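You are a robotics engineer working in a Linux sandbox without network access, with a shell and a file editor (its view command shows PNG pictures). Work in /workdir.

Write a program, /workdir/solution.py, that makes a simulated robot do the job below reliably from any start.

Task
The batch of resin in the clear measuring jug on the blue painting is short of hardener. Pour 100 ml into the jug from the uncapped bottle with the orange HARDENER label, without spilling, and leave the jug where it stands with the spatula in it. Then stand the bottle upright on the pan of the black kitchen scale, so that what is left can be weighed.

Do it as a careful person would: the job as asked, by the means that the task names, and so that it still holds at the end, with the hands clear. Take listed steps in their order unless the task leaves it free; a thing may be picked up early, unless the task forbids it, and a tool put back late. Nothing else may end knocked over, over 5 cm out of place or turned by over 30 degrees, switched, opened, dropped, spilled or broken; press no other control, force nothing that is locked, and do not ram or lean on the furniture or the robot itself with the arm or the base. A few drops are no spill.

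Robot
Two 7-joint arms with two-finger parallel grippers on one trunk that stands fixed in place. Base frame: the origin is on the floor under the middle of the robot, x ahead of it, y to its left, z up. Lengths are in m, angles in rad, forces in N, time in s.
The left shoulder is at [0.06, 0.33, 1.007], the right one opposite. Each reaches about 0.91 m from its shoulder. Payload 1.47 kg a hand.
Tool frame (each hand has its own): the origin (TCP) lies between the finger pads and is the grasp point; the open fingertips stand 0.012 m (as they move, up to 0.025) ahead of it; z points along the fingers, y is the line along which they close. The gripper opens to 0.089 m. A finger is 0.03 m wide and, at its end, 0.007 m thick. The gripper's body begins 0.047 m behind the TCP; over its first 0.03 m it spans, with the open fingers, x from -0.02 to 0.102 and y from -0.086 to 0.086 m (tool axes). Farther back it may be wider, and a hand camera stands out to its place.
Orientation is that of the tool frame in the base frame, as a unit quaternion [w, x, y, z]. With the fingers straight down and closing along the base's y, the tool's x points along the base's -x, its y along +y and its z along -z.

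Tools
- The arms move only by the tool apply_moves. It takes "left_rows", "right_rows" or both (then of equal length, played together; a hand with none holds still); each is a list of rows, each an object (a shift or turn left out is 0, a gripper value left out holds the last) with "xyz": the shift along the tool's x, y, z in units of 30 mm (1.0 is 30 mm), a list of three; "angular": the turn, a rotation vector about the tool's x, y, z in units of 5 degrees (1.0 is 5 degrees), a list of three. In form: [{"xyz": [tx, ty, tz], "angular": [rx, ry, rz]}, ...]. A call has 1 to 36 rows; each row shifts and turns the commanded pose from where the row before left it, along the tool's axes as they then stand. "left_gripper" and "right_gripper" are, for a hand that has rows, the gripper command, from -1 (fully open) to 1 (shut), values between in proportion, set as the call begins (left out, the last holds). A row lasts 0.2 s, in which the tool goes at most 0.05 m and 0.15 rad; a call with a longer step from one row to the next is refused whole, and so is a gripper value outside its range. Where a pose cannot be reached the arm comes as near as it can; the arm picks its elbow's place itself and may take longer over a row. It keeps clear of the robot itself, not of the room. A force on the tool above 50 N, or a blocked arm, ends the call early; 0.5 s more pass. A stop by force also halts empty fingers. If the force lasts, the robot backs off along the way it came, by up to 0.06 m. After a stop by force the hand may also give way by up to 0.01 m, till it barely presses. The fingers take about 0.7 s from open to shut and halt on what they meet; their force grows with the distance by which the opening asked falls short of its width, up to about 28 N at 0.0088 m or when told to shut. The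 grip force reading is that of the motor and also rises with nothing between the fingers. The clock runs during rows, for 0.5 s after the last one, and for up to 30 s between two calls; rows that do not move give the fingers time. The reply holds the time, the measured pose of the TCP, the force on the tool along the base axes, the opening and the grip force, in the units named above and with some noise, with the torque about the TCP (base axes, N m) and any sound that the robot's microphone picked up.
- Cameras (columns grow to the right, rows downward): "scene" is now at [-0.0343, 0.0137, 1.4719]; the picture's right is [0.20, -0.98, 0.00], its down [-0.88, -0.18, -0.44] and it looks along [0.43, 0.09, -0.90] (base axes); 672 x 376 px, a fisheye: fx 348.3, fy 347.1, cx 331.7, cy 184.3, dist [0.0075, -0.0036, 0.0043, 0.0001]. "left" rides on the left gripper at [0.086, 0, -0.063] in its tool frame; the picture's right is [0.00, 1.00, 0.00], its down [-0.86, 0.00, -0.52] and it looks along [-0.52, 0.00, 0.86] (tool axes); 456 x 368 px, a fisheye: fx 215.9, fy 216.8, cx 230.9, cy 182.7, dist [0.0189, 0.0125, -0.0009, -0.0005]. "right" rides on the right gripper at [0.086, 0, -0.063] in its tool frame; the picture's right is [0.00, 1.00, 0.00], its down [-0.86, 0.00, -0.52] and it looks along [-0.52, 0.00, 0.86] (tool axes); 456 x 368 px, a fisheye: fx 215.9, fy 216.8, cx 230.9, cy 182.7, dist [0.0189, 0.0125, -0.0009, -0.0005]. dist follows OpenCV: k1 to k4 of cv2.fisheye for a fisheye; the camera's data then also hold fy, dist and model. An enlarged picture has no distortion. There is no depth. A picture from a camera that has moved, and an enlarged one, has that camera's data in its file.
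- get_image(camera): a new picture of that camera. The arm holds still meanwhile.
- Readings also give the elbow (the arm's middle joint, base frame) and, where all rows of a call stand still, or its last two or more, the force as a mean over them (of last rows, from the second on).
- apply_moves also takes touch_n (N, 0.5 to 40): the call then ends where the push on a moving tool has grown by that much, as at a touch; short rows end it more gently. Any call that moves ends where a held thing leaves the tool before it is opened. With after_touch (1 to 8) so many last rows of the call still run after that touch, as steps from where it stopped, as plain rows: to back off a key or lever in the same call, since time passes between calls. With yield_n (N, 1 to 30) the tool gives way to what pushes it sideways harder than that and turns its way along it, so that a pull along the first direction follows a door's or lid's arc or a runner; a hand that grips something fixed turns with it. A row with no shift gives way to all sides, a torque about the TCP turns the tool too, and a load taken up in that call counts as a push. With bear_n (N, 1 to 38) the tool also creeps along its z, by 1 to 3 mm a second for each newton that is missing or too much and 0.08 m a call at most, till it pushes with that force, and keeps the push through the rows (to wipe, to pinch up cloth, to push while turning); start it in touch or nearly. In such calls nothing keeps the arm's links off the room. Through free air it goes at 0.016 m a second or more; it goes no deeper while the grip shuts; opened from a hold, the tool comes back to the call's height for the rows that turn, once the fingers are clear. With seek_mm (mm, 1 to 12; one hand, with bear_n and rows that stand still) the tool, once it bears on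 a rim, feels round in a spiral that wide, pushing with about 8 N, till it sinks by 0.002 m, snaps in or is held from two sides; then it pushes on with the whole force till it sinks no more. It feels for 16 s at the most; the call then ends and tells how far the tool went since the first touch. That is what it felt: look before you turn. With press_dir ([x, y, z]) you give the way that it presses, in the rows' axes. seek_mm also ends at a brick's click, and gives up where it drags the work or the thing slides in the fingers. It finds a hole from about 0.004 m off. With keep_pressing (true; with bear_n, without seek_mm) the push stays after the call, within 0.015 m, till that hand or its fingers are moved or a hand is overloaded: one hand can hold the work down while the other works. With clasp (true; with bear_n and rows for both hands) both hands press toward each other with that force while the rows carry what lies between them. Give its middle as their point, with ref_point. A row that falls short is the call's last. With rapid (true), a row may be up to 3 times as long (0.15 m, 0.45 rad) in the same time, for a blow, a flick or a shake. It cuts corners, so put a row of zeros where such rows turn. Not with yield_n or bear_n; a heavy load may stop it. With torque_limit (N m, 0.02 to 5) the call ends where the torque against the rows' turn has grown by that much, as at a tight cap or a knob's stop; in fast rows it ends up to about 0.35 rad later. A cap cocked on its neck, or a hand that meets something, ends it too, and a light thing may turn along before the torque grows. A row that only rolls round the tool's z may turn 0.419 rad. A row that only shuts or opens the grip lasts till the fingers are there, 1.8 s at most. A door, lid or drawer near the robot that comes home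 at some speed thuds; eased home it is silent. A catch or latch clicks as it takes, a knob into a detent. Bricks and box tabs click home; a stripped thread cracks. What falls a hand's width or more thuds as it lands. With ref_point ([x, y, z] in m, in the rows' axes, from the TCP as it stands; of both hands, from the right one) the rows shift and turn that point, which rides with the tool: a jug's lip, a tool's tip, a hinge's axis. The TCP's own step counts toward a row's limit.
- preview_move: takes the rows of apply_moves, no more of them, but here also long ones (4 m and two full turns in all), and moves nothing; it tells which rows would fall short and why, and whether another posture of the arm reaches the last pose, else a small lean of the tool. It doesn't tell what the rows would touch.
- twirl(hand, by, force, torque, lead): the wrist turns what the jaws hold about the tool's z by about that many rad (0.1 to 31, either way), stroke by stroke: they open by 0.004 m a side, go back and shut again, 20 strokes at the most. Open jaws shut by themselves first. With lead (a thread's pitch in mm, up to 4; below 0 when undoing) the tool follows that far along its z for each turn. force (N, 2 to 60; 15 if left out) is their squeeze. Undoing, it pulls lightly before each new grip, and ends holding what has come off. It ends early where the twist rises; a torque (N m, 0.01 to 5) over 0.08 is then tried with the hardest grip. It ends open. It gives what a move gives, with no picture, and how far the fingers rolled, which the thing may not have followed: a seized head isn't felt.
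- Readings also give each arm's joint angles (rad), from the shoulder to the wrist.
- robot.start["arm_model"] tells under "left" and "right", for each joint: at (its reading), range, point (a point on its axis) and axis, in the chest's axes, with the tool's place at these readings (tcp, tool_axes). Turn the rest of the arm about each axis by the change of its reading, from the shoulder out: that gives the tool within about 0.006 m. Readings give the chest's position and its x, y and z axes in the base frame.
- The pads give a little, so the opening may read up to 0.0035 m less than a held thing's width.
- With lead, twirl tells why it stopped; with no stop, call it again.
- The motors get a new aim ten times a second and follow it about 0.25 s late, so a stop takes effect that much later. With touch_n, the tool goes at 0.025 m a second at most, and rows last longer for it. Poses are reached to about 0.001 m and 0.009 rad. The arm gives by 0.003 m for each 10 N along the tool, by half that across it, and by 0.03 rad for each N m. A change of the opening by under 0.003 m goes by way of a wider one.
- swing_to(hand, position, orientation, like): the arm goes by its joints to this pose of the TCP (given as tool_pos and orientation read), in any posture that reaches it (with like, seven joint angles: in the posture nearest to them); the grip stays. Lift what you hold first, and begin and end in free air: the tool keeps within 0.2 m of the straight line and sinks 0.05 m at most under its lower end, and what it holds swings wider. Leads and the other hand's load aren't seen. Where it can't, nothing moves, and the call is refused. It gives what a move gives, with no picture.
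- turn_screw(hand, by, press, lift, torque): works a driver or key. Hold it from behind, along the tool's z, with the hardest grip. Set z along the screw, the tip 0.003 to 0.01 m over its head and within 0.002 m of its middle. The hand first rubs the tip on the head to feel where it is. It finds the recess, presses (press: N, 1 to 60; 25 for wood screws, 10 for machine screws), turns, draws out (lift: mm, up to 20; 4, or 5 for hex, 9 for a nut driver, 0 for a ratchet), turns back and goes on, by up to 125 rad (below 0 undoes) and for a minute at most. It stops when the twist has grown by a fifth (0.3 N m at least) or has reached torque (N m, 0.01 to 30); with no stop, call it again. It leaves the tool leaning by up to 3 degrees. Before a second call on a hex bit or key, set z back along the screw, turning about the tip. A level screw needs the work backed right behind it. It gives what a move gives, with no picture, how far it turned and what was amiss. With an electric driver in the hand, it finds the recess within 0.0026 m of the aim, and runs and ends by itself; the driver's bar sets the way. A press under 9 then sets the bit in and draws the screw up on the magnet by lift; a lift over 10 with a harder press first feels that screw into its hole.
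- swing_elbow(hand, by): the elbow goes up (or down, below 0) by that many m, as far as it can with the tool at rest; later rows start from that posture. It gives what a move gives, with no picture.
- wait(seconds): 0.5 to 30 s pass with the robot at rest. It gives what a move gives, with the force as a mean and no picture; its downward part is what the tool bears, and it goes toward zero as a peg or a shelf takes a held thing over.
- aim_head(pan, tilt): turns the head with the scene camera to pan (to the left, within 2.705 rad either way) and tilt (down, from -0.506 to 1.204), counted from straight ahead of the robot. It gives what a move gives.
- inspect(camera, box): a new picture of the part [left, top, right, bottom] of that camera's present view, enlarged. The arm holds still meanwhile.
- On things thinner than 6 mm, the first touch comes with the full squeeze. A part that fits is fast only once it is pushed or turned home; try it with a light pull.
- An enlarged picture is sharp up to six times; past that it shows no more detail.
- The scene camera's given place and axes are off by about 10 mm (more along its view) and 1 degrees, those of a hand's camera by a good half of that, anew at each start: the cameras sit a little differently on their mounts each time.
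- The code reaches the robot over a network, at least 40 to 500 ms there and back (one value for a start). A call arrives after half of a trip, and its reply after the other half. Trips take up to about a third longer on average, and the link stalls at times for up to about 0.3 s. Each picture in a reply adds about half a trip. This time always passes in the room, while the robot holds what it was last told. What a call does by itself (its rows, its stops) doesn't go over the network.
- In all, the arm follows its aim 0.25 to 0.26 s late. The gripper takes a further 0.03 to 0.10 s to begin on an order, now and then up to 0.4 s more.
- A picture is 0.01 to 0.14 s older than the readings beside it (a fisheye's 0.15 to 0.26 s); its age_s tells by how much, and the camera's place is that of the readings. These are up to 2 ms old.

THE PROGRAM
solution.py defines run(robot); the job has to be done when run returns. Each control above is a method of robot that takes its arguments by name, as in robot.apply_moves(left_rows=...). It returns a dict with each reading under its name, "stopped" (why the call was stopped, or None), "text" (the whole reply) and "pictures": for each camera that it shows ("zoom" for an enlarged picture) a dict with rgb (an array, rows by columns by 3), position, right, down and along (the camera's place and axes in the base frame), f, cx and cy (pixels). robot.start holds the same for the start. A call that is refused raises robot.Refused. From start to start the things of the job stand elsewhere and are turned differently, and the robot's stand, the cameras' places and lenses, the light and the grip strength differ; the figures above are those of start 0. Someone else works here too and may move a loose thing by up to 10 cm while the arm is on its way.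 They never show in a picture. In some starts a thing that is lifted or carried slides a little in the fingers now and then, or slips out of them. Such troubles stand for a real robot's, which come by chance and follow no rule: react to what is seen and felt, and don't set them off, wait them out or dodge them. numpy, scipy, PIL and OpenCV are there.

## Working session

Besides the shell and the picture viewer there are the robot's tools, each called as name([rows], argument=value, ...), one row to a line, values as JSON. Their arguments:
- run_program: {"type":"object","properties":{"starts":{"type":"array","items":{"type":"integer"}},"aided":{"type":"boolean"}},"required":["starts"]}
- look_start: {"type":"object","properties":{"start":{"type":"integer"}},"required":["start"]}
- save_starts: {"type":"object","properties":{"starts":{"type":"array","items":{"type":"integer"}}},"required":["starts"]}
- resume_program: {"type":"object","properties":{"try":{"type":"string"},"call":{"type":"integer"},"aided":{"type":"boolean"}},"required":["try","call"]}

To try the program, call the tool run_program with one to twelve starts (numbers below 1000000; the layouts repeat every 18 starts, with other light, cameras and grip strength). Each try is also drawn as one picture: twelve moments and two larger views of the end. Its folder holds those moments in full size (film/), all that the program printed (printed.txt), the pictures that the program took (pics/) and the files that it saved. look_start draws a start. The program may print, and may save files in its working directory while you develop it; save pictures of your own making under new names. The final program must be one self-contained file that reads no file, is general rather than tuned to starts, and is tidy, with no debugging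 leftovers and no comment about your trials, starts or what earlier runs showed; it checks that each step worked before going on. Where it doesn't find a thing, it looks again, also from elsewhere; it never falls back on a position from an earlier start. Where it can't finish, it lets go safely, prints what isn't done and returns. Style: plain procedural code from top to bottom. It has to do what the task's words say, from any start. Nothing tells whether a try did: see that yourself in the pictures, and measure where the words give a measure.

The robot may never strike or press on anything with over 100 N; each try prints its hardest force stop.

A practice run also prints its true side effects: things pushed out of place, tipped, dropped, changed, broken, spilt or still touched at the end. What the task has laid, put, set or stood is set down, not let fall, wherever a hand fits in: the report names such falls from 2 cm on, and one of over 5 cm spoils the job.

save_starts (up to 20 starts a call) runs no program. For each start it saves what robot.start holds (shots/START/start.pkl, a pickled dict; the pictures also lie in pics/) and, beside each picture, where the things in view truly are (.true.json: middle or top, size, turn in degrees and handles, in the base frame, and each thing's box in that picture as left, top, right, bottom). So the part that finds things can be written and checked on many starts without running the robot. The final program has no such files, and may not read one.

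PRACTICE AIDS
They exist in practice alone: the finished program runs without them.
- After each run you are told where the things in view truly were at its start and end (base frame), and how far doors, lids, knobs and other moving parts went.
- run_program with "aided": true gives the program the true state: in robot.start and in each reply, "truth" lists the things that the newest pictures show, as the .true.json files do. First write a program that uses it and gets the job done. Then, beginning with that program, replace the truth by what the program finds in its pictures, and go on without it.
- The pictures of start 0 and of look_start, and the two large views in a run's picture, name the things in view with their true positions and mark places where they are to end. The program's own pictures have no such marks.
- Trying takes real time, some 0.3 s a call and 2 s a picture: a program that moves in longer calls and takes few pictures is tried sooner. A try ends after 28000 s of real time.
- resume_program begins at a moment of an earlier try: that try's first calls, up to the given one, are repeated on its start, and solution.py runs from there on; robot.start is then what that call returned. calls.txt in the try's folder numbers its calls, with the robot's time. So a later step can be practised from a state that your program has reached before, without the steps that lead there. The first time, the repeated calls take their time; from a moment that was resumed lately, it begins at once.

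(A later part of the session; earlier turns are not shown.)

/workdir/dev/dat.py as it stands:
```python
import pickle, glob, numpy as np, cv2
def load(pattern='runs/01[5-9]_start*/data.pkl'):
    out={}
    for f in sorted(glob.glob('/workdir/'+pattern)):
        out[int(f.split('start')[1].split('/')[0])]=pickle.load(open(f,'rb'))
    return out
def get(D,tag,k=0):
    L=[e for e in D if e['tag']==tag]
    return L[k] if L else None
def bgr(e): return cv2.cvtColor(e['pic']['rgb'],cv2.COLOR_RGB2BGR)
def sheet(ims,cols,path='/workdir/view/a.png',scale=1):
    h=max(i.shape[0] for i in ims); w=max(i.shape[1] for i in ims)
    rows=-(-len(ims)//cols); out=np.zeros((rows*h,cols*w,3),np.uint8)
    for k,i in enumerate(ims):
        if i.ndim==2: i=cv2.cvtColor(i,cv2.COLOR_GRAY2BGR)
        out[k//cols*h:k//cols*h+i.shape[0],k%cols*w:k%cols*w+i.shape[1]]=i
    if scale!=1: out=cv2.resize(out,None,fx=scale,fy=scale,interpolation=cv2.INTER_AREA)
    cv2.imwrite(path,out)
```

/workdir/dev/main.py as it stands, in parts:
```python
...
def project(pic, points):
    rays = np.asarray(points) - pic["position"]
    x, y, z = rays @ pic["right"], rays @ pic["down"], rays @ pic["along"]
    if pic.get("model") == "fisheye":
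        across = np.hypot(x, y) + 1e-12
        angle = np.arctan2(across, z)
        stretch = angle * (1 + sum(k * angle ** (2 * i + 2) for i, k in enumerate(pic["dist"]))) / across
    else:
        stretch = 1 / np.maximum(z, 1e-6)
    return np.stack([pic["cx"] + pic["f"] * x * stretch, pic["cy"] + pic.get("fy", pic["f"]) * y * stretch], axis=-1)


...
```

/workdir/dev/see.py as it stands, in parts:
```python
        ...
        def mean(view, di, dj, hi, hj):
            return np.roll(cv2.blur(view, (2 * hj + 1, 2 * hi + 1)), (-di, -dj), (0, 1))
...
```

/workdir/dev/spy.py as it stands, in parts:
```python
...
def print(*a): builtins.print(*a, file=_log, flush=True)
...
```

run_program(starts=[108,109,110,111,112,113])

```text
start 108: the program ran to its end; ended at 436 s after 110 calls; force stops 0; side effects: none; picture: runs/019_start108/film.png
truly, at the start (base frame, m): hardener bottle middle [0.563, -0.112, 0.951], turned 72.0 degrees; measuring jug middle [0.541, 0.391, 1.009], turned -90.0 degrees; kitchen scale pan top [0.538, -0.32, 0.878], turned -90.0 degrees; mixing cup middle [0.45, -0.15, 0.906], turned -90.0 degrees; stand cup middle [0.449, 0.177, 0.89], turned -70.0 degrees; silicone spatula middle [0.576, 0.362, 1.048], turned -106.0 degrees
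truly, at the end (base frame, m): hardener bottle middle [0.542, -0.327, 0.969], turned 67.0 degrees; measuring jug middle [0.541, 0.391, 1.009], turned -90.0 degrees; kitchen scale pan top [0.538, -0.32, 0.878], turned -90.0 degrees; stand cup middle [0.449, 0.177, 0.89], turned -70.0 degrees; lid middle [0.52, -0.5, 1.038], turned -115.0 degrees; notched spreader middle [0.471, 0.004, 0.861], turned -98.0 degrees; mixing cup middle [0.45, -0.15, 0.906], turned -90.0 degrees; silicone spatula middle [0.576, 0.362, 1.048], turned -106.0 degrees; resin bottle middle [0.52, -0.5, 0.951], turned -115.0 degrees; mixing cup middle [0.67, -0.05, 0.906], turned -90.0 degrees; kitchen scale tare button middle [0.434, -0.375, 0.879], slid to -0.0 (shut 0.0, open 0.002); lid middle [0.42, -0.45, 0.868], turned -90.0 degrees
truly, parts that move: kitchen scale tare button slides from 0 (shut) to 2 (open) mm: -0 at the start, -0 to -0 on the way, -0 at the end; heat gun switch slides from 0 (shut) to 12 (open) mm: 0 at the start, 0 to 0 on the way, 0 at the end; fourth drawer slides from 0 (shut) to 360 (open) mm: 0 at the start, 0 to 0 on the way, 0 at the end; alcohol spray bottle trigger turns from 0 (shut) to 20 (open) degrees: -0 at the start, -0 to -0 on the way, -0 at the end; dial turns from 0 (shut) to 355 (open) degrees: 0 at the start, 0 to 0 on the way, 0 at the end; fifth drawer slides from 0 (shut) to 360 (open) mm: 0 at the start, 0 to 0 on the way, 0 at the end
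Tipped to 87.7 degrees: 48 g poured so far.
Tipped to 89.1 degrees: 85 g poured so far.
Tipped to 88.6 degrees: 102 g poured so far.
Done: about 102 g of hardener poured, and the bottle stands on the scale.

start 109: the program ran to its end; ended at 507 s after 122 calls; force stops 0; side effects: none; picture: runs/019_start109/film.png
truly, at the start (base frame, m): hardener bottle middle [0.515, -0.123, 0.951], turned 72.0 degrees; measuring jug middle [0.491, 0.341, 1.009], turned -90.0 degrees; kitchen scale pan top [0.488, -0.37, 0.878], turned -90.0 degrees; silicone spatula middle [0.526, 0.312, 1.048], turned -106.0 degrees; mixing cup middle [0.4, -0.2, 0.906], turned -90.0 degrees; stand cup middle [0.399, 0.127, 0.89], turned -70.0 degrees
truly, at the end (base frame, m): hardener bottle middle [0.483, -0.372, 0.969], turned 51.0 degrees; measuring jug middle [0.491, 0.341, 1.009], turned -90.0 degrees; kitchen scale pan top [0.488, -0.37, 0.878], turned -90.0 degrees; stand cup middle [0.399, 0.127, 0.89], turned -70.0 degrees; lid middle [0.47, -0.55, 1.038], turned -115.0 degrees; silicone spatula middle [0.525, 0.312, 1.048], turned -106.0 degrees; notched spreader middle [0.421, -0.046, 0.861], turned -98.0 degrees; mixing cup middle [0.4, -0.2, 0.906], turned -90.0 degrees; stand cup middle [0.615, 0.145, 0.89], turned -10.0 degrees; mixing cup middle [0.655, 0.023, 0.906], turned -90.0 degrees; resin bottle middle [0.47, -0.55, 0.951], turned -115.0 degrees; mixing cup middle [0.62, -0.1, 0.906], turned -90.0 degrees; kitchen scale tare button middle [0.384, -0.425, 0.879], slid to -0.0 (shut 0.0, open 0.002); lid middle [0.37, -0.5, 0.868], turned -90.0 degrees
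truly, parts that move: kitchen scale tare button slides from 0 (shut) to 2 (open) mm: -0 at the start, -0 to -0 on the way, -0 at the end; fourth drawer slides from 0 (shut) to 360 (open) mm: 0 at the start, 0 to 0 on the way, 0 at the end; heat gun switch slides from 0 (shut) to 12 (open) mm: 0 at the start, 0 to 0 on the way, 0 at the end; alcohol spray bottle trigger turns from 0 (shut) to 20 (open) degrees: -0 at the start, -0 to -0 on the way, -0 at the end; dial turns from 0 (shut) to 355 (open) degrees: 0 at the start, 0 to 0 on the way, 0 at the end; fifth drawer slides from 0 (shut) to 360 (open) mm: 0 at the start, 0 to 0 on the way, 0 at the end
Tipped to 87.1 degrees: 56 g poured so far.
Tipped to 88.1 degrees: 88 g poured so far.
The jug may have been moved; looking for it anew.
Tipped to 87.1 degrees: 95 g poured so far.
Done: about 95 g of hardener poured, and the bottle stands on the scale.

start 110: the program ran to its end; ended at 511 s after 128 calls; force stops 0; side effects: none; picture: runs/019_start110/film.png
truly, at the start (base frame, m): hardener bottle middle [0.577, -0.136, 0.951], turned 97.0 degrees; measuring jug middle [0.541, 0.391, 1.009], turned -90.0 degrees; kitchen scale pan top [0.538, -0.32, 0.878], turned -90.0 degrees; mixing cup middle [0.45, -0.15, 0.906], turned -90.0 degrees
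truly, at the end (base frame, m): hardener bottle middle [0.54, -0.316, 0.969], turned 82.0 degrees; measuring jug middle [0.541, 0.391, 1.009], turned -90.0 degrees; kitchen scale pan top [0.538, -0.32, 0.878], turned -90.0 degrees; stand cup middle [0.449, 0.177, 0.89], turned -70.0 degrees; lid middle [0.52, -0.5, 1.038], turned -115.0 degrees; notched spreader middle [0.471, 0.004, 0.861], turned -98.0 degrees; mixing cup middle [0.45, -0.15, 0.906], turned -90.0 degrees; silicone spatula middle [0.576, 0.362, 1.048], turned -106.0 degrees; resin bottle middle [0.52, -0.5, 0.951], turned -115.0 degrees; mixing cup middle [0.67, -0.05, 0.906], turned -90.0 degrees; kitchen scale tare button middle [0.434, -0.375, 0.879], slid to -0.0 (shut 0.0, open 0.002); lid middle [0.42, -0.45, 0.868], turned -90.0 degrees
truly, parts that move: kitchen scale tare button slides from 0 (shut) to 2 (open) mm: -0 at the start, -0 to -0 on the way, -0 at the end; heat gun switch slides from 0 (shut) to 12 (open) mm: 0 at the start, 0 to 0 on the way, 0 at the end; fourth drawer slides from 0 (shut) to 360 (open) mm: 0 at the start, 0 to 0 on the way, 0 at the end; alcohol spray bottle trigger turns from 0 (shut) to 20 (open) degrees: -0 at the start, -0 to -0 on the way, -0 at the end; dial turns from 0 (shut) to 355 (open) degrees: 0 at the start, 0 to 0 on the way, 0 at the end; fifth drawer slides from 0 (shut) to 360 (open) mm: 0 at the start, 0 to 0 on the way, 0 at the end
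Tipped to 87.2 degrees: 52 g poured so far.
Tipped to 88.1 degrees: 90 g poured so far.
Tipped to 86.4 degrees: 89 g poured so far.
Tipped to 87.3 degrees: 101 g poured so far.
Done: about 101 g of hardener poured, and the bottle stands on the scale.

start 111: the program ran to its end; ended at 527 s after 142 calls; force stops 0; side effects: none; picture: runs/019_start111/film.png
truly, at the start (base frame, m): hardener bottle middle [0.525, 0.064, 0.951], turned 95.0 degrees; measuring jug middle [0.491, 0.441, 1.009], turned -90.0 degrees; kitchen scale pan top [0.488, -0.27, 0.878], turned -90.0 degrees; mixing cup middle [0.4, -0.1, 0.906], turned -90.0 degrees; silicone spatula middle [0.526, 0.412, 1.048], turned -106.0 degrees
truly, at the end (base frame, m): hardener bottle middle [0.495, -0.287, 0.969], turned 65.0 degrees; measuring jug middle [0.491, 0.441, 1.009], turned -90.0 degrees; kitchen scale pan top [0.488, -0.27, 0.878], turned -90.0 degrees; lid middle [0.47, -0.45, 1.038], turned -115.0 degrees; mixing cup middle [0.4, -0.1, 0.906], turned -90.0 degrees; notched spreader middle [0.421, 0.054, 0.861], turned -98.0 degrees; stand cup middle [0.399, 0.227, 0.89], turned -70.0 degrees; mixing cup middle [0.62, 0.0, 0.906], turned -90.0 degrees; resin bottle middle [0.47, -0.45, 0.951], turned -115.0 degrees; mixing cup middle [0.655, 0.123, 0.906], turned -90.0 degrees; silicone spatula middle [0.526, 0.412, 1.048], turned -106.0 degrees; lid middle [0.37, -0.4, 0.868], turned -90.0 degrees; kitchen scale tare button middle [0.384, -0.325, 0.879], slid to -0.0 (shut 0.0, open 0.002); stand cup middle [0.615, 0.245, 0.89], turned -10.0 degrees
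truly, parts that move: kitchen scale tare button slides from 0 (shut) to 2 (open) mm: -0 at the start, -0 to -0 on the way, -0 at the end; fourth drawer slides from 0 (shut) to 360 (open) mm: 0 at the start, 0 to 0 on the way, 0 at the end; heat gun switch slides from 0 (shut) to 12 (open) mm: 0 at the start, 0 to 0 on the way, 0 at the end; alcohol spray bottle trigger turns from 0 (shut) to 20 (open) degrees: -0 at the start, -0 to -0 on the way, -0 at the end; dial turns from 0 (shut) to 355 (open) degrees: 0 at the start, 0 to 0 on the way, 0 at the end; fifth drawer slides from 0 (shut) to 360 (open) mm: 0 at the start, 0 to 0 on the way, 0 at the end
The bottle slipped; setting it down to grip it anew.
The bottle slipped; setting it down to grip it anew.
Tipped to 87.5 degrees: 63 g poured so far.
Tipped to 88.0 degrees: 92 g poured so far.
Tipped to 86.9 degrees: 95 g poured so far.
Done: about 95 g of hardener poured, and the bottle stands on the scale.

start 112: the program ran to its end; ended at 478 s after 112 calls; force stops 0; side effects: none; picture: runs/019_start112/film.png
truly, at the start (base frame, m): hardener bottle middle [0.458, -0.049, 0.951], turned -72.0 degrees; measuring jug middle [0.441, 0.441, 1.009], turned -89.0 degrees; kitchen scale pan top [0.438, -0.27, 0.878], turned -90.0 degrees; lid middle [0.42, -0.45, 1.038], turned -115.0 degrees; resin bottle middle [0.42, -0.45, 0.951], turned -115.0 degrees; silicone spatula middle [0.476, 0.412, 1.048], turned -106.0 degrees; stand cup middle [0.349, 0.227, 0.89], turned -70.0 degrees; kitchen scale tare button middle [0.334, -0.325, 0.879], slid to -0.0 (shut 0.0, open 0.002); lid middle [0.32, -0.4, 0.868], turned -90.0 degrees; kitchen scale middle [0.42, -0.27, 0.869],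 turned -90.0 degrees; mixing cup middle [0.35, -0.1, 0.906], turned -90.0 degrees
truly, at the end (base frame, m): hardener bottle middle [0.437, -0.276, 0.969], turned -86.0 degrees; measuring jug middle [0.441, 0.441, 1.009], turned -89.0 degrees; kitchen scale pan top [0.438, -0.27, 0.878], turned -90.0 degrees; lid middle [0.42, -0.45, 1.038], turned -115.0 degrees; mixing cup middle [0.35, -0.1, 0.906], turned -90.0 degrees; notched spreader middle [0.371, 0.054, 0.861], turned -98.0 degrees; stand cup middle [0.349, 0.227, 0.89], turned -70.0 degrees; mixing cup middle [0.57, 0.0, 0.906], turned -90.0 degrees; resin bottle middle [0.42, -0.45, 0.951], turned -115.0 degrees; mixing cup middle [0.605, 0.123, 0.906], turned -90.0 degrees; silicone spatula middle [0.475, 0.412, 1.048], turned -106.0 degrees; stand cup middle [0.565, 0.245, 0.89], turned -10.0 degrees; lid middle [0.32, -0.4, 0.868], turned -90.0 degrees; kitchen scale tare button middle [0.334, -0.325, 0.879], slid to -0.0 (shut 0.0, open 0.002)
truly, parts that move: kitchen scale tare button slides from 0 (shut) to 2 (open) mm: -0 at the start, -0 to -0 on the way, -0 at the end; fourth drawer slides from 0 (shut) to 360 (open) mm: 0 at the start, 0 to 0 on the way, 0 at the end; heat gun switch slides from 0 (shut) to 12 (open) mm: 0 at the start, 0 to 0 on the way, 0 at the end; dial turns from 0 (shut) to 355 (open) degrees: 0 at the start, 0 to 0 on the way, 0 at the end; fifth drawer slides from 0 (shut) to 360 (open) mm: 0 at the start, 0 to 0 on the way, 0 at the end
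Tipped to 87.3 degrees: 59 g poured so far.
Tipped to 88.2 degrees: 88 g poured so far.
Tipped to 87.2 degrees: 98 g poured so far.
Done: about 98 g of hardener poured, and the bottle stands on the scale.

start 113: the program ran to its end; ended at 440 s after 114 calls; force stops 0; side effects: none; picture: runs/019_start113/film.png
truly, at the start (base frame, m): hardener bottle middle [0.56, -0.069, 0.951], turned 92.0 degrees; measuring jug middle [0.541, 0.391, 1.009], turned -90.0 degrees; kitchen scale pan top [0.538, -0.32, 0.878], turned -90.0 degrees; mixing cup middle [0.45, -0.15, 0.906], turned -90.0 degrees; stand cup middle [0.449, 0.177, 0.89], turned -70.0 degrees; silicone spatula middle [0.576, 0.362, 1.048], turned -106.0 degrees
truly, at the end (base frame, m): hardener bottle middle [0.545, -0.328, 0.969], turned 66.0 degrees; measuring jug middle [0.541, 0.391, 1.009], turned -90.0 degrees; kitchen scale pan top [0.538, -0.32, 0.878], turned -90.0 degrees; stand cup middle [0.449, 0.177, 0.89], turned -70.0 degrees; lid middle [0.52, -0.5, 1.038], turned -115.0 degrees; notched spreader middle [0.471, 0.004, 0.861], turned -98.0 degrees; mixing cup middle [0.45, -0.15, 0.906], turned -90.0 degrees; silicone spatula middle [0.576, 0.362, 1.048], turned -106.0 degrees; resin bottle middle [0.52, -0.5, 0.951], turned -115.0 degrees; mixing cup middle [0.67, -0.05, 0.906], turned -90.0 degrees; kitchen scale tare button middle [0.434, -0.375, 0.879], slid to -0.0 (shut 0.0, open 0.002); lid middle [0.42, -0.45, 0.868], turned -90.0 degrees
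truly, parts that move: kitchen scale tare button slides from 0 (shut) to 2 (open) mm: -0 at the start, -0 to -0 on the way, -0 at the end; fourth drawer slides from 0 (shut) to 360 (open) mm: 0 at the start, 0 to 0 on the way, 0 at the end; heat gun switch slides from 0 (shut) to 12 (open) mm: 0 at the start, 0 to 0 on the way, 0 at the end; alcohol spray bottle trigger turns from 0 (shut) to 20 (open) degrees: -0 at the start, -0 to -0 on the way, -0 at the end; dial turns from 0 (shut) to 355 (open) degrees: 0 at the start, 0 to 0 on the way, 0 at the end; fifth drawer slides from 0 (shut) to 360 (open) mm: 0 at the start, 0 to 0 on the way, 0 at the end
Tipped to 87.4 degrees: 59 g poured so far.
Tipped to 88.5 degrees: 85 g poured so far.
Tipped to 88.2 degrees: 96 g poured so far.
Done: about 96 g of hardener poured, and the bottle stands on the scale.
```

```bash
cd /workdir
ls runs/019_start108/pics | tail -5; ls runs/019_start108
cat > dev/disp.py <<'EOF'
import sys, glob, os
from PIL import Image, ImageDraw
dirs = sorted(d for r in sys.argv[1:] for d in glob.glob(f'/workdir/runs/{r}_*'))
tiles=[]
for d in dirs:
    z = sorted(glob.glob(d+'/pics/*_zoom.png'))[-1]
    im = Image.open(z).convert('RGB').rotate(180)
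    im = im.resize((520,520), Image.LANCZOS)
    ImageDraw.Draw(im).text((5,5), os.path.basename(d), fill=(255,0,0))
    tiles.append(im)
n=3; rows=(len(tiles)+n-1)//n
out=Image.new('RGB',(520*n,520*rows))
for i,t in enumerate(tiles): out.paste(t,((i%n)*520,(i//n)*520))
out.save('/workdir/view/disp.png')
EOF
python3 dev/disp.py 019; python3 -c "
from PIL import Image;import glob
print(Image.open(sorted(glob.glob('/workdir/runs/019_start108/pics/*_zoom.png'))[-1]).size)"
```

```text
131_left.png
137_left.json
137_left.png
138_zoom.json
138_zoom.png
calls.txt
film
film.png
pics
printed.txt
solution.py
(456, 456)
```

View /workdir/view/disp.png

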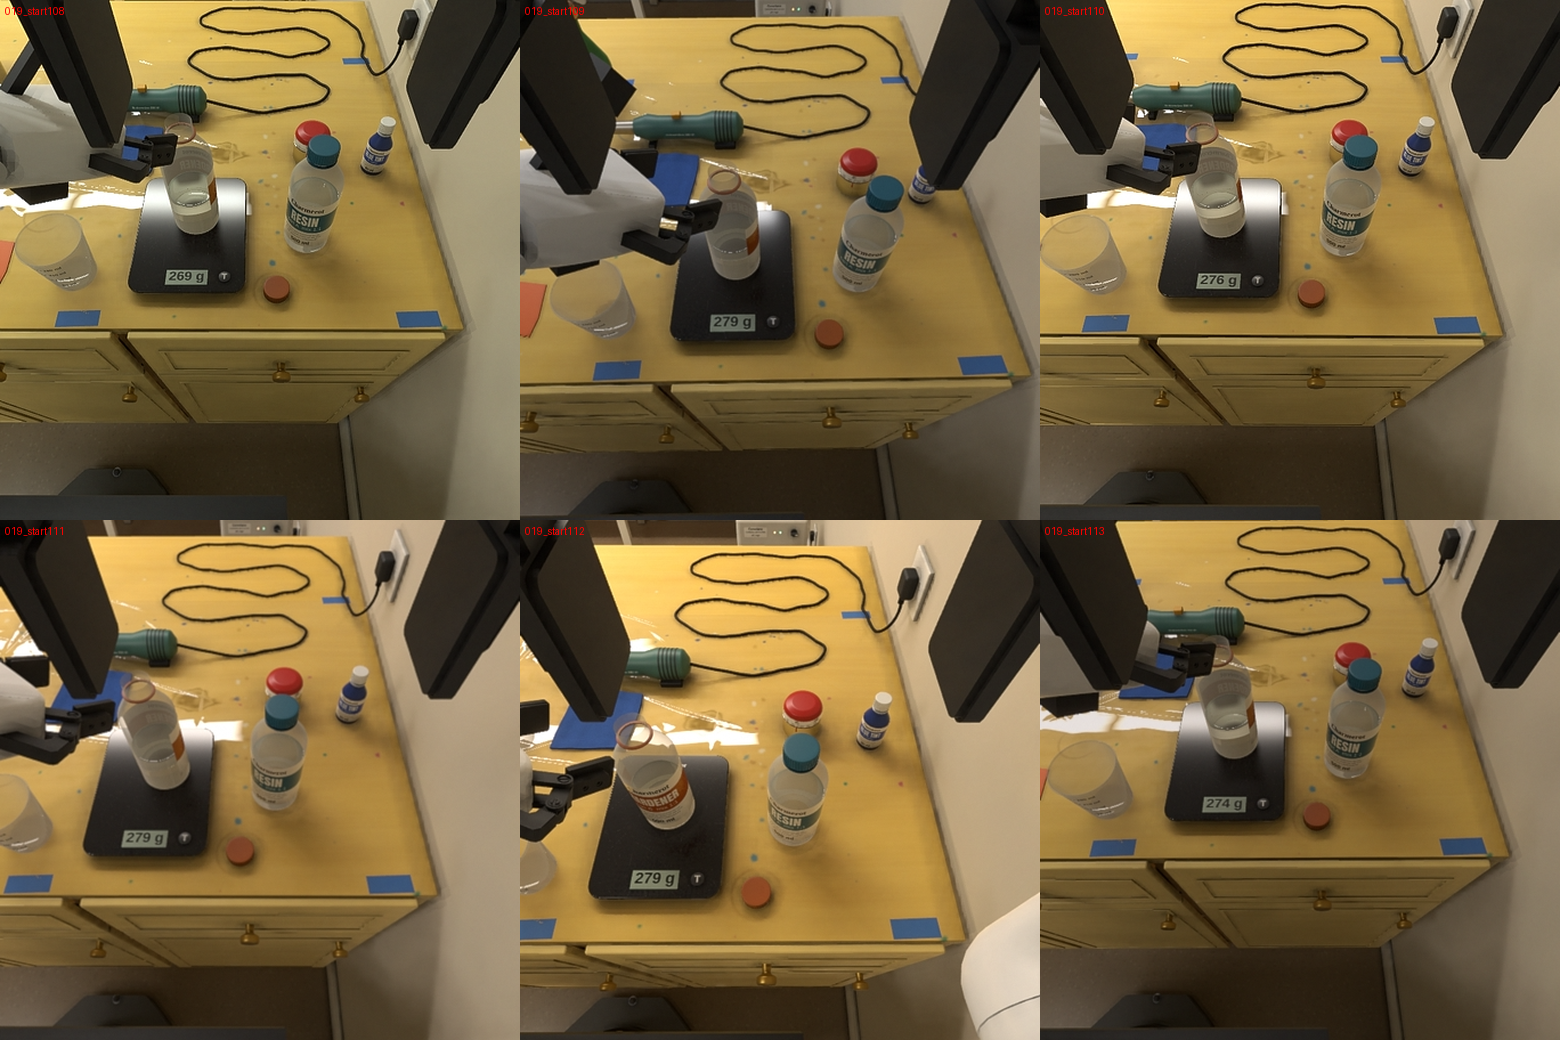

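```bash
cd /workdir && cut -c1-150 runs/019_start109/calls.txt | sed -n 50,100p; ls runs/019_start109/pics | grep png | tr '\n' ' '
```

```text
50 177.9 s wait
51 178.4 s get_image
52 179.1 s get_image
53 179.9 s get_image
54 196.1 s wait
55 212.0 s wait
56 212.5 s get_image
57 213.3 s get_image
58 218.4 s apply_moves
59 221.8 s apply_moves
60 225.8 s wait
61 226.3 s get_image
62 227.2 s get_image
63 243.4 s wait
64 259.4 s wait
65 259.8 s get_image
66 260.5 s get_image
67 265.6 s apply_moves
68 269.0 s apply_moves
69 272.9 s wait
70 273.4 s get_image
71 274.3 s get_image
72 290.5 s wait
73 306.5 s wait
74 307.0 s get_image
75 307.7 s get_image
76 308.5 s get_image
77 324.7 s wait
78 340.7 s wait
79 341.2 s get_image
80 341.9 s get_image
81 347.1 s apply_moves
82 350.6 s apply_moves
83 354.6 s wait
84 355.1 s get_image
85 355.9 s get_image
86 372.1 s wait
87 388.1 s wait
88 388.6 s get_image
89 396.2 s apply_moves
90 396.7 s get_image
91 398.4 s apply_moves
92 398.9 s get_image
93 399.7 s get_image
94 407.5 s apply_moves
95 408.0 s get_image
96 408.7 s get_image
97 425.0 s wait
98 441.0 s wait
99 441.5 s get_image
100 449.1 s apply_moves
000_left.png 000_right.png 000_scene.png 002_left.png 006_right.png 010_zoom.png 012_left.png 015_left.png 017_left.png 023_left.png 026_left.png 028_left.png 031_left.png 035_left.png 037_left.png 040_left.png 041_left.png 044_left.png 045_left.png 048_left.png 049_left.png 054_left.png 055_left.png 056_left.png 061_left.png 062_left.png 063_left.png 068_left.png 069_left.png 070_left.png 075_left.png 076_left.png 081_left.png 082_left.png 087_left.png 088_left.png 092_left.png 094_left.png 099_left.png 100_left.png 101_left.png 105_left.png 106_left.png 111_left.png 112_left.png 116_left.png 119_left.png 121_left.png 122_left.png 124_left.png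 125_left.png 129_left.png 133_right.png 135_right.png 137_left.png 139_right.png 142_left.png 152_left.png 154_zoom.png 
```

```bash
cd /workdir && cat > dev/p12.py <<'EOF'
import sys, glob, os, json, numpy as np, cv2
from PIL import Image
def score(a,b):
    sides=[p[:, :p.shape[1]//4].astype(np.float32) for p in (a,b)]
    ch=np.subtract(*(np.log(cv2.GaussianBlur(s,(0,0),3)+20) for s in sides))
    m=np.abs(ch-np.median(ch,axis=(0,1))).max(axis=2)
    return (m>0.15).mean(), m
for d in sorted(x for r in sys.argv[1:] for x in glob.glob(f'/workdir/runs/{r}_*')):
    fs=sorted(glob.glob(d+'/pics/*_left.png')); out=[]
    for f,g in zip(fs,fs[1:]):
        i,j=(int(os.path.basename(x)[:3]) for x in (f,g))
        ja,jb=(json.load(open(x[:-4]+'.json')) for x in (f,g))
        if j-i==3 or j-i>=1:
            pa,pb=np.array(ja['position']),np.array(jb['position'])
            if np.linalg.norm(pa-pb)<0.003 and j-i>=3:
                s,_=score(*(np.array(Image.open(x).convert('RGB')) for x in (f,g)))
                out.append(f'{i}-{j}:{s:.3f}')
    print(os.path.basename(d),' '.join(out))
EOF
python3 dev/p12.py 019; cat runs/019_start109/pics/082_left.json
```

```text
019_start108 2-12:0.000 45-50:0.000 52-57:0.000 59-64:0.000 66-71:0.000 72-77:0.002 78-83:0.000 84-88:0.005 89-95:0.000 97-102:0.000 103-107:0.009 108-112:0.000 114-118:0.000
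019_start109 2-12:0.000 49-54:0.000 56-61:0.000 63-68:0.000 70-75:0.000 76-81:0.005 82-87:0.000 88-92:0.012 94-99:0.000 101-105:0.000 106-111:0.001 112-116:0.080 125-129:0.000
019_start110 2-12:0.000 45-50:0.000 52-57:0.000 59-64:0.000 66-71:0.000 72-77:0.000 78-83:0.000 84-88:0.000 89-95:0.000 97-102:0.000 103-107:0.014 108-112:0.000 114-118:0.000 119-124:0.001 125-129:0.000 131-135:0.000
019_start111 2-12:0.000 88-93:0.000 95-100:0.000 102-107:0.000 109-114:0.000 115-119:0.010 120-126:0.000 127-131:0.000 132-136:0.000 138-142:0.000 143-148:0.009 149-153:0.000 155-159:0.000
019_start112 2-12:0.000 46-51:0.000 53-58:0.000 60-65:0.000 67-72:0.000 79-84:0.000 85-90:0.000 91-96:0.000 98-102:0.000 103-108:0.013 109-113:0.000 115-119:0.000
019_start113 2-12:0.000 45-50:0.000 52-57:0.000 59-64:0.000 66-71:0.000 78-83:0.000 84-88:0.020 89-95:0.000 97-102:0.000 108-112:0.000 114-118:0.000
{"position": [0.4581, 0.3288, 1.1957], "right": [-0.0654, -0.3298, 0.9418], "down": [-0.9432, -0.2878, -0.1663], "along": [0.3258, -0.8991, -0.2922], "f": 215.9, "cx": 230.9, "cy": 182.7, "fy": 216.8, "dist": [0.0189, 0.0125, -0.0009, -0.0005], "model": "fisheye", "age_s": 0.201}
```

```bash
cd /workdir && cat > dev/p13.py <<'EOF'
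import numpy as np, cv2
from PIL import Image
def score(a,b):
    sides=[p.astype(np.float32) for p in (a,b)]
    ch=np.subtract(*(np.log(cv2.GaussianBlur(s,(0,0),3)+20) for s in sides))
    return np.abs(ch-np.median(ch[:,:114],axis=(0,1))).max(axis=2)
rows=[]
for d,i,j in (('019_start109',112,116),('019_start113',84,88),('019_start110',103,107)):
    a,b=(np.array(Image.open(f'/workdir/runs/{d}/pics/{k:03d}_left.png').convert('RGB')) for k in (i,j))
    m=score(a,b); mm=np.clip(m/0.3*255,0,255).astype(np.uint8); mm=np.stack([mm]*3,-1); mm[m>0.15]=(255,0,0); mm[:,114]=(0,255,0)
    rows.append(np.hstack([a,b,mm]))
Image.fromarray(np.vstack(rows)).save('/workdir/view/chg.png')
EOF
python3 dev/p13.py
```

```text
(no output)
```

View /workdir/view/chg.png

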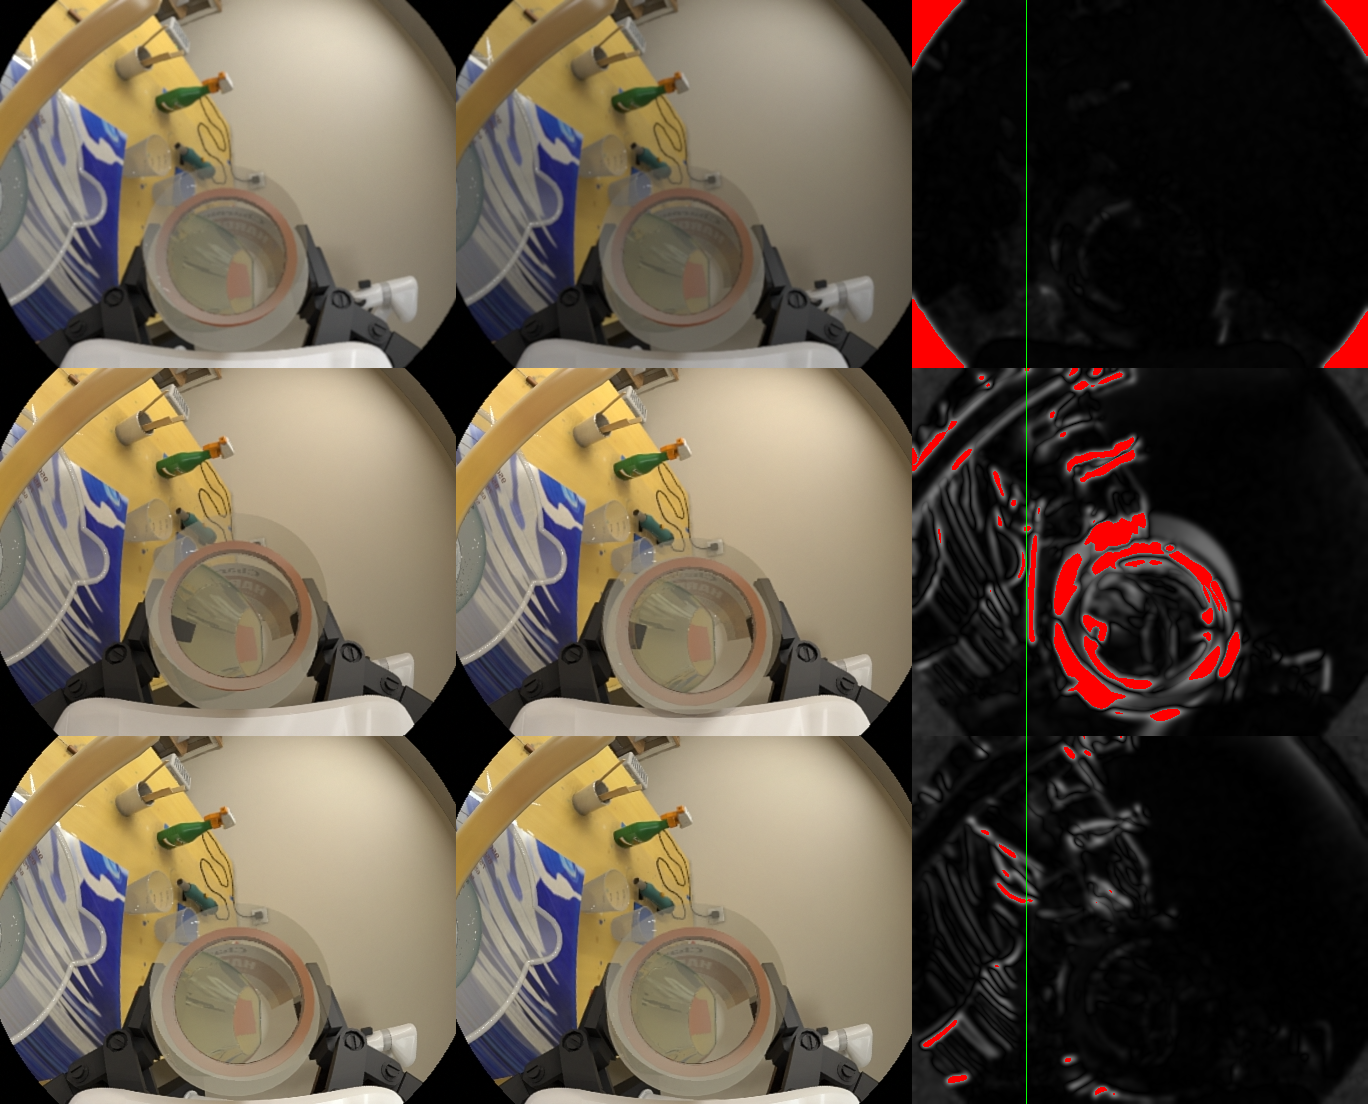

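```bash
cd /workdir && cat > dev/sim.py <<'EOF'
import numpy as np, math
rng=np.random.default_rng(0)
def trial(rule, nb=4, near=2, stop=3, sx=7.0, s0=10.0):
    true=374.0; lvl=165+rng.normal(0,s0); spread=440*np.exp(rng.normal(0,0.15))
    w=lambda n: true+rng.normal(0,3/np.sqrt(n))
    full=mass=w(nb); level=165.0; poured=0; nw=nb
    for count in range(10):
        missing=98-poured
        if missing<stop: break
        portion=rule(count,missing)
        tilt=np.clip(90-(mass-level-math.sqrt(440*portion))/20,78,95)
        real=tilt+rng.normal(-.2,.17)
        ex=true-lvl-(90-real)*20+rng.normal(0,sx)
        true-=max(ex,0)**2/spread
        before,mass=mass,w(1); nw+=1
        if full-mass>78: mass=(mass+w(near-1)*(near-1))/near; nw+=near-1
        poured=full-mass
        shown=before-math.sqrt(440*max(before-mass,0))-(90-real)*20
        level+=(shown-level)*portion/(portion+25)
    return 374-true-98,count,nw
rules={'now':lambda c,m:m*(.55 if c==0 else .75 if m>16 else .95),
 'b':lambda c,m:m*(.55 if c==0 else .75 if m>8 else .95),
 'c':lambda c,m:m*(.55 if c==0 else .8),
 'd':lambda c,m:m*(.55 if c==0 else .75)}
for name,r in rules.items():
  for nb,near,stop in ((4,2,3),(4,3,3),(5,3,3),(4,2,2),(4,3,2),(6,4,2)):
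    a=np.array([trial(r,nb,near,stop) for _ in range(8000)])
    e=a[:,0]
    print(name,nb,near,stop,'mean %.1f sd %.2f >5 %.3f >8 %.4f >10 %.4f dips %.2f weigh %.1f'%(e.mean(),e.std(),(abs(e)>5).mean(),(abs(e)>8).mean(),(abs(e)>10).mean(),a[:,1].mean(),a[:,2].mean()))
EOF
python3 dev/sim.py
```

```text
now 4 2 3 mean 0.2 sd 3.21 >5 0.113 >8 0.0165 >10 0.0032 dips 3.53 weigh 9.9
now 4 3 3 mean 0.0 sd 2.97 >5 0.090 >8 0.0088 >10 0.0019 dips 3.52 weigh 12.2
now 5 3 3 mean 0.0 sd 2.92 >5 0.083 >8 0.0103 >10 0.0024 dips 3.51 weigh 13.2
now 4 2 2 mean 0.6 sd 2.99 >5 0.100 >8 0.0141 >10 0.0032 dips 3.73 weigh 10.3
now 4 3 2 mean 0.5 sd 2.72 >5 0.071 >8 0.0069 >10 0.0018 dips 3.75 weigh 12.9
now 6 4 2 mean 0.4 sd 2.55 >5 0.052 >8 0.0067 >10 0.0024 dips 3.72 weigh 17.4
b 4 2 3 mean -0.2 sd 3.09 >5 0.102 >8 0.0126 >10 0.0026 dips 3.69 weigh 10.2
b 4 3 3 mean -0.3 sd 2.89 >5 0.081 >8 0.0070 >10 0.0020 dips 3.69 weigh 12.7
b 5 3 3 mean -0.3 sd 2.72 >5 0.066 >8 0.0045 >10 0.0006 dips 3.70 weigh 13.7
b 4 2 2 mean 0.3 sd 2.90 >5 0.085 >8 0.0094 >10 0.0025 dips 3.95 weigh 10.7
b 4 3 2 mean 0.3 sd 2.71 >5 0.062 >8 0.0069 >10 0.0022 dips 3.95 weigh 13.5
b 6 4 2 mean 0.1 sd 2.52 >5 0.043 >8 0.0040 >10 0.0015 dips 3.96 weigh 18.3
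c 4 2 3 mean -0.3 sd 3.11 >5 0.105 >8 0.0121 >10 0.0039 dips 3.51 weigh 9.9
c 4 3 3 mean -0.4 sd 2.91 >5 0.080 >8 0.0094 >10 0.0030 dips 3.48 weigh 12.2
c 5 3 3 mean -0.4 sd 2.80 >5 0.069 >8 0.0069 >10 0.0030 dips 3.49 weigh 13.2
c 4 2 2 mean 0.1 sd 2.88 >5 0.082 >8 0.0089 >10 0.0019 dips 3.77 weigh 10.4
c 4 3 2 mean 0.1 sd 2.74 >5 0.062 >8 0.0094 >10 0.0019 dips 3.77 weigh 13.1
c 6 4 2 mean -0.0 sd 2.44 >5 0.041 >8 0.0059 >10 0.0021 dips 3.81 weigh 17.9
d 4 2 3 mean -0.6 sd 2.92 >5 0.092 >8 0.0081 >10 0.0013 dips 3.77 weigh 10.4
d 4 3 3 mean -0.8 sd 2.74 >5 0.075 >8 0.0059 >10 0.0011 dips 3.76 weigh 12.9
d 5 3 3 mean -0.7 sd 2.64 >5 0.063 >8 0.0055 >10 0.0014 dips 3.79 weigh 14.0
d 4 2 2 mean -0.1 sd 2.76 >5 0.069 >8 0.0061 >10 0.0016 dips 4.06 weigh 10.9
d 4 3 2 mean -0.2 sd 2.62 >5 0.056 >8 0.0036 >10 0.0011 dips 4.09 weigh 13.9
d 6 4 2 mean -0.3 sd 2.32 >5 0.033 >8 0.0024 >10 0.0009 dips 4.16 weigh 19.1
```

```bash
cd /workdir && cat dev/p11.py; cat dev/fault.py; sed -n 1,200p dev/spy.py
```

```text
import pickle,time,sys
from dat import *
exec(open('main.py').read())
np.set_printoptions(precision=2,suppress=True,linewidth=200)
f0=lambda rgb: np.clip((rgb[...,0]-rgb[...,1])/(rgb.sum(axis=2)+30),0,.3)/.08
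f2=lambda rgb: np.clip(rgb @ np.float32([1, -1.3, 0.3]) / (rgb.sum(axis=2) + 30), -0.05, 0.3) / 0.08
A=load('runs/015_start*/data.pkl')
for s,D in A.items():
    b=np.array(get(D,'pre')['truth']['hardener bottle']['centre'])+[0,0,.076]; out=[]
    for tag in ('tile0','tile1','tile2','start_left','right0','pre'):
        pic=get(D,tag)['pic']; o=[]
        for f in (f0,f2):
            c,sc=find_circle(pic,f(pic['rgb'].astype(np.float32)),RING_RADIUS,.004,b if tag=='pre' else middle_of_view(pic,1.03),.16 if tag=='pre' else .3,.03 if tag=='pre' else .12)
            o.append('%.2f/%d'%(sc,1000*np.linalg.norm(c-b)))
        out.append(tag+' '+' '.join(o))
    print(s,*out,sep=' | ')
for s in (26,23,22,32,28,18):
    D=pickle.load(open(f'/workdir/runs/017_start{s}/data.pkl','rb'))
    R=[e for e in D if e[0]=='circle' and e[2]==RING_RADIUS and np.allclose(e[6],np.eye(3))]
    out=[]
    for e in R[:4]+R[-1:]:
        c,sc=find_circle(e[1],f2(e[1]['rgb'].astype(np.float32)),RING_RADIUS,.004,e[3],e[4],e[5]); out.append('%.2f>%.2f %s'%(e[8],sc,np.round((c-e[7])*1000)))
    print(s,*out,sep=' | ')

# ---- fault injection
_N = {}
def _count(k): _N[k] = _N.get(k, 0) + 1; return _N[k]
def _wrap(name, change):
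    f = globals()[name]
    def g(*a, **k):
        n = _count(name)
        return change(n, lambda: f(*a, **k))
    globals()[name] = g
def _say(what, v): print("  INJECT", what); return v
def _boom(): raise RuntimeError("of an injected fault")
_run2 = run
def run(robot):
    b = [t for t in robot.start["truth"] if t["name"] == "hardener bottle"][0]["centre"]
    case = {515: "A", 525: "B", 461: "C"}.get(round(b[0] * 1000), "")
    if case == "A":
        _wrap("search_bottle", lambda n, f: _say("bottle", f() + [-.06, .08, 0]) if n == 1 else f())
        _wrap("find_ring", lambda n, f: _say("ring", f() + [0, .07, 0]) if n == 4 else f())
        _wrap("search_jug", lambda n, f: _say("jug", f() + [.05, -.085, 0]))
        _wrap("search_scale", lambda n, f: _say("scale", f() + [.06, .08, 0]) if n == 1 else f())
    if case == "B":
        _wrap("sight_bottle", lambda n, f: _say("no bottle", (f(), None)[1]) if n == 1 else f())
        _wrap("search_with_head", lambda n, f: _say("head", None) if n == 2 else f())
        _wrap("jug_side_changed", lambda n, f: _say("changed", True) if n == 2 else f())
        _wrap("find_pan", lambda n, f: _say("no pan", None) if n == 3 else _say("pan off", f() + [0, .05, 0]) if n == 7 else f())
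        _wrap("search_jug", lambda n, f: _say("jug", f() + [-.09, .03, 0]))
    if case == "C":
        _wrap("check_grip", lambda n, f: _say("slid", f() and False) if _N.get("dip") == 1 and _count("once") == 2 else f())
        _wrap("dip", lambda n, f: (f(), _boom()) if n == 2 else f())
        _wrap("find_rim", lambda n, f: _say("no rim", None) if _N.get("pick_up") == 1 and _count("once2") == 1 else f())
        _wrap("pick_up", lambda n, f: f())
    _run2(robot)

# ---- practice wrapper
import builtins, pickle, time as _time
np.set_printoptions(precision=1, suppress=True, linewidth=200)
_log = open("log.txt", "a"); _T = {}; _DATA = []; _t0 = _time.time()
def print(*a): builtins.print(*a, file=_log, flush=True)
_J = []
def _note(r):
    for t in r.get("truth") or []: _T[t["name"]] = t
class _Spy:
    def __init__(s, r): s.r = r; s.start = r.start; s.Refused = r.Refused; _note(r.start)
    def __getattr__(s, name):
        def call(**kw):
            t = _time.time(); r = getattr(s.r, name)(**kw); _note(r)
            if "time_s" in r: _T["t"] = r["time_s"]
            if r.get("stopped"): print("  STOP", name, r["stopped"][:70], _T["t"], r.get("left_ft_force"))
            if _time.time() - t > 100: print("  slow call", name, round(_time.time() - t))
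            for l in r["text"].split("\n"):
                if "sound" in l or "thud" in l: print("  SOUND", l[:100])
            return r
        return call
_fc = find_circle
def find_circle(pic, image, radius, gap, near, reach, rise, axes=np.eye(3)):
    c, sc = _fc(pic, image, radius, gap, near, reach, rise, axes)
    hand = not np.allclose(axes, np.eye(3)); err = ""
    if radius == RIM_RADIUS and "measuring jug" in _T: err = (c - np.array(_T["measuring jug"]["centre"]) - [.002, -.0175, .07]) * 1000
    elif "hardener bottle" in _T and not hand: err = (c - np.array(_T["hardener bottle"]["centre"]) - [0, 0, .076]) * 1000
    line = np.round(grip_error(c) * 1000 / 2.5).tolist() if hand else None
    if hand and line == _T.get("line") and sc > .35: pass
    elif hand: _T["line"] = line; print("  held", round(float(sc), 2), grip_error(c) * 1000, "tilt", _T.get("hardener bottle", {}).get("tilt"), "open", _J[0].reply["left_opening"], _J[0].reply["left_finger_force"], _T.get("t"))
    else: print("  rim" if radius == RIM_RADIUS else "  ring", round(float(sc), 2), np.round(c * 1000), "err", err, _T.get("t"))
    _DATA.append(("circle", pic, radius, near, reach, rise, axes, c, sc))
    return c, sc
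_fp = find_pan
def find_pan(pic, near, reach):
    c = _fp(pic, near, reach); _DATA.append(("pan", pic, near, reach, c))
    print("  pan", None if c is None else np.round(c * 1000), "err", (c - _T["kitchen scale pan"]["top"]) * 1000 if c is not None and "kitchen scale pan" in _T else "", _T.get("t"))
    return c
_ph = prepare_hand
def prepare_hand(job, hand):
    _J[:] = [job]; _ph(job, hand); print("  shift", hand, job.shift[hand] * 1000)
_fo = follow
def follow(job, poses, hand="left", **o):
    ok = _fo(job, poses, hand, **o); p, R = pose_of(job.reply, hand)
    if not ok and not job.reply["stopped"]: print("  SHORT", hand, np.round(poses[-1][0] * 1000), (p - poses[-1][0]) * 1000, np.degrees(turn_between(R, poses[-1][1])), job.reply[hand + "_joint angles"])
    if hand == "left" and job.holding and tilt_of(R) > 75: print("  peak", round(tilt_of(poses[-1][1]), 2), round(tilt_of(R), 2), (p - poses[-1][0]) * 1000, job.reply["left_joint angles"], _T.get("t"))
    return ok
_we = weigh
def weigh(job, s):
    m = _we(job, s)
    if s < 10: print("  weigh", s, round(m, 1), _T.get("t"))
    return m
_run = run
def run(robot):
    _run(_Spy(robot))
    pickle.dump(_DATA, open("data.pkl", "wb"))
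    pic = robot.get_image(camera="right")["pictures"]["right"]
    pans = [e[-1] for e in _DATA if e[0] == "pan" and e[-1] is not None]
    if pans:
        u, v = project(pic, pans[-1] - [.05, 0, 0])
        z = robot.inspect(camera="right", box=[int(u - 55), int(v - 55), int(u + 55), int(v + 55)])["pictures"]["zoom"]
        cv2.imwrite("display.png", z["rgb"][::-1, ::-1, ::-1])
```

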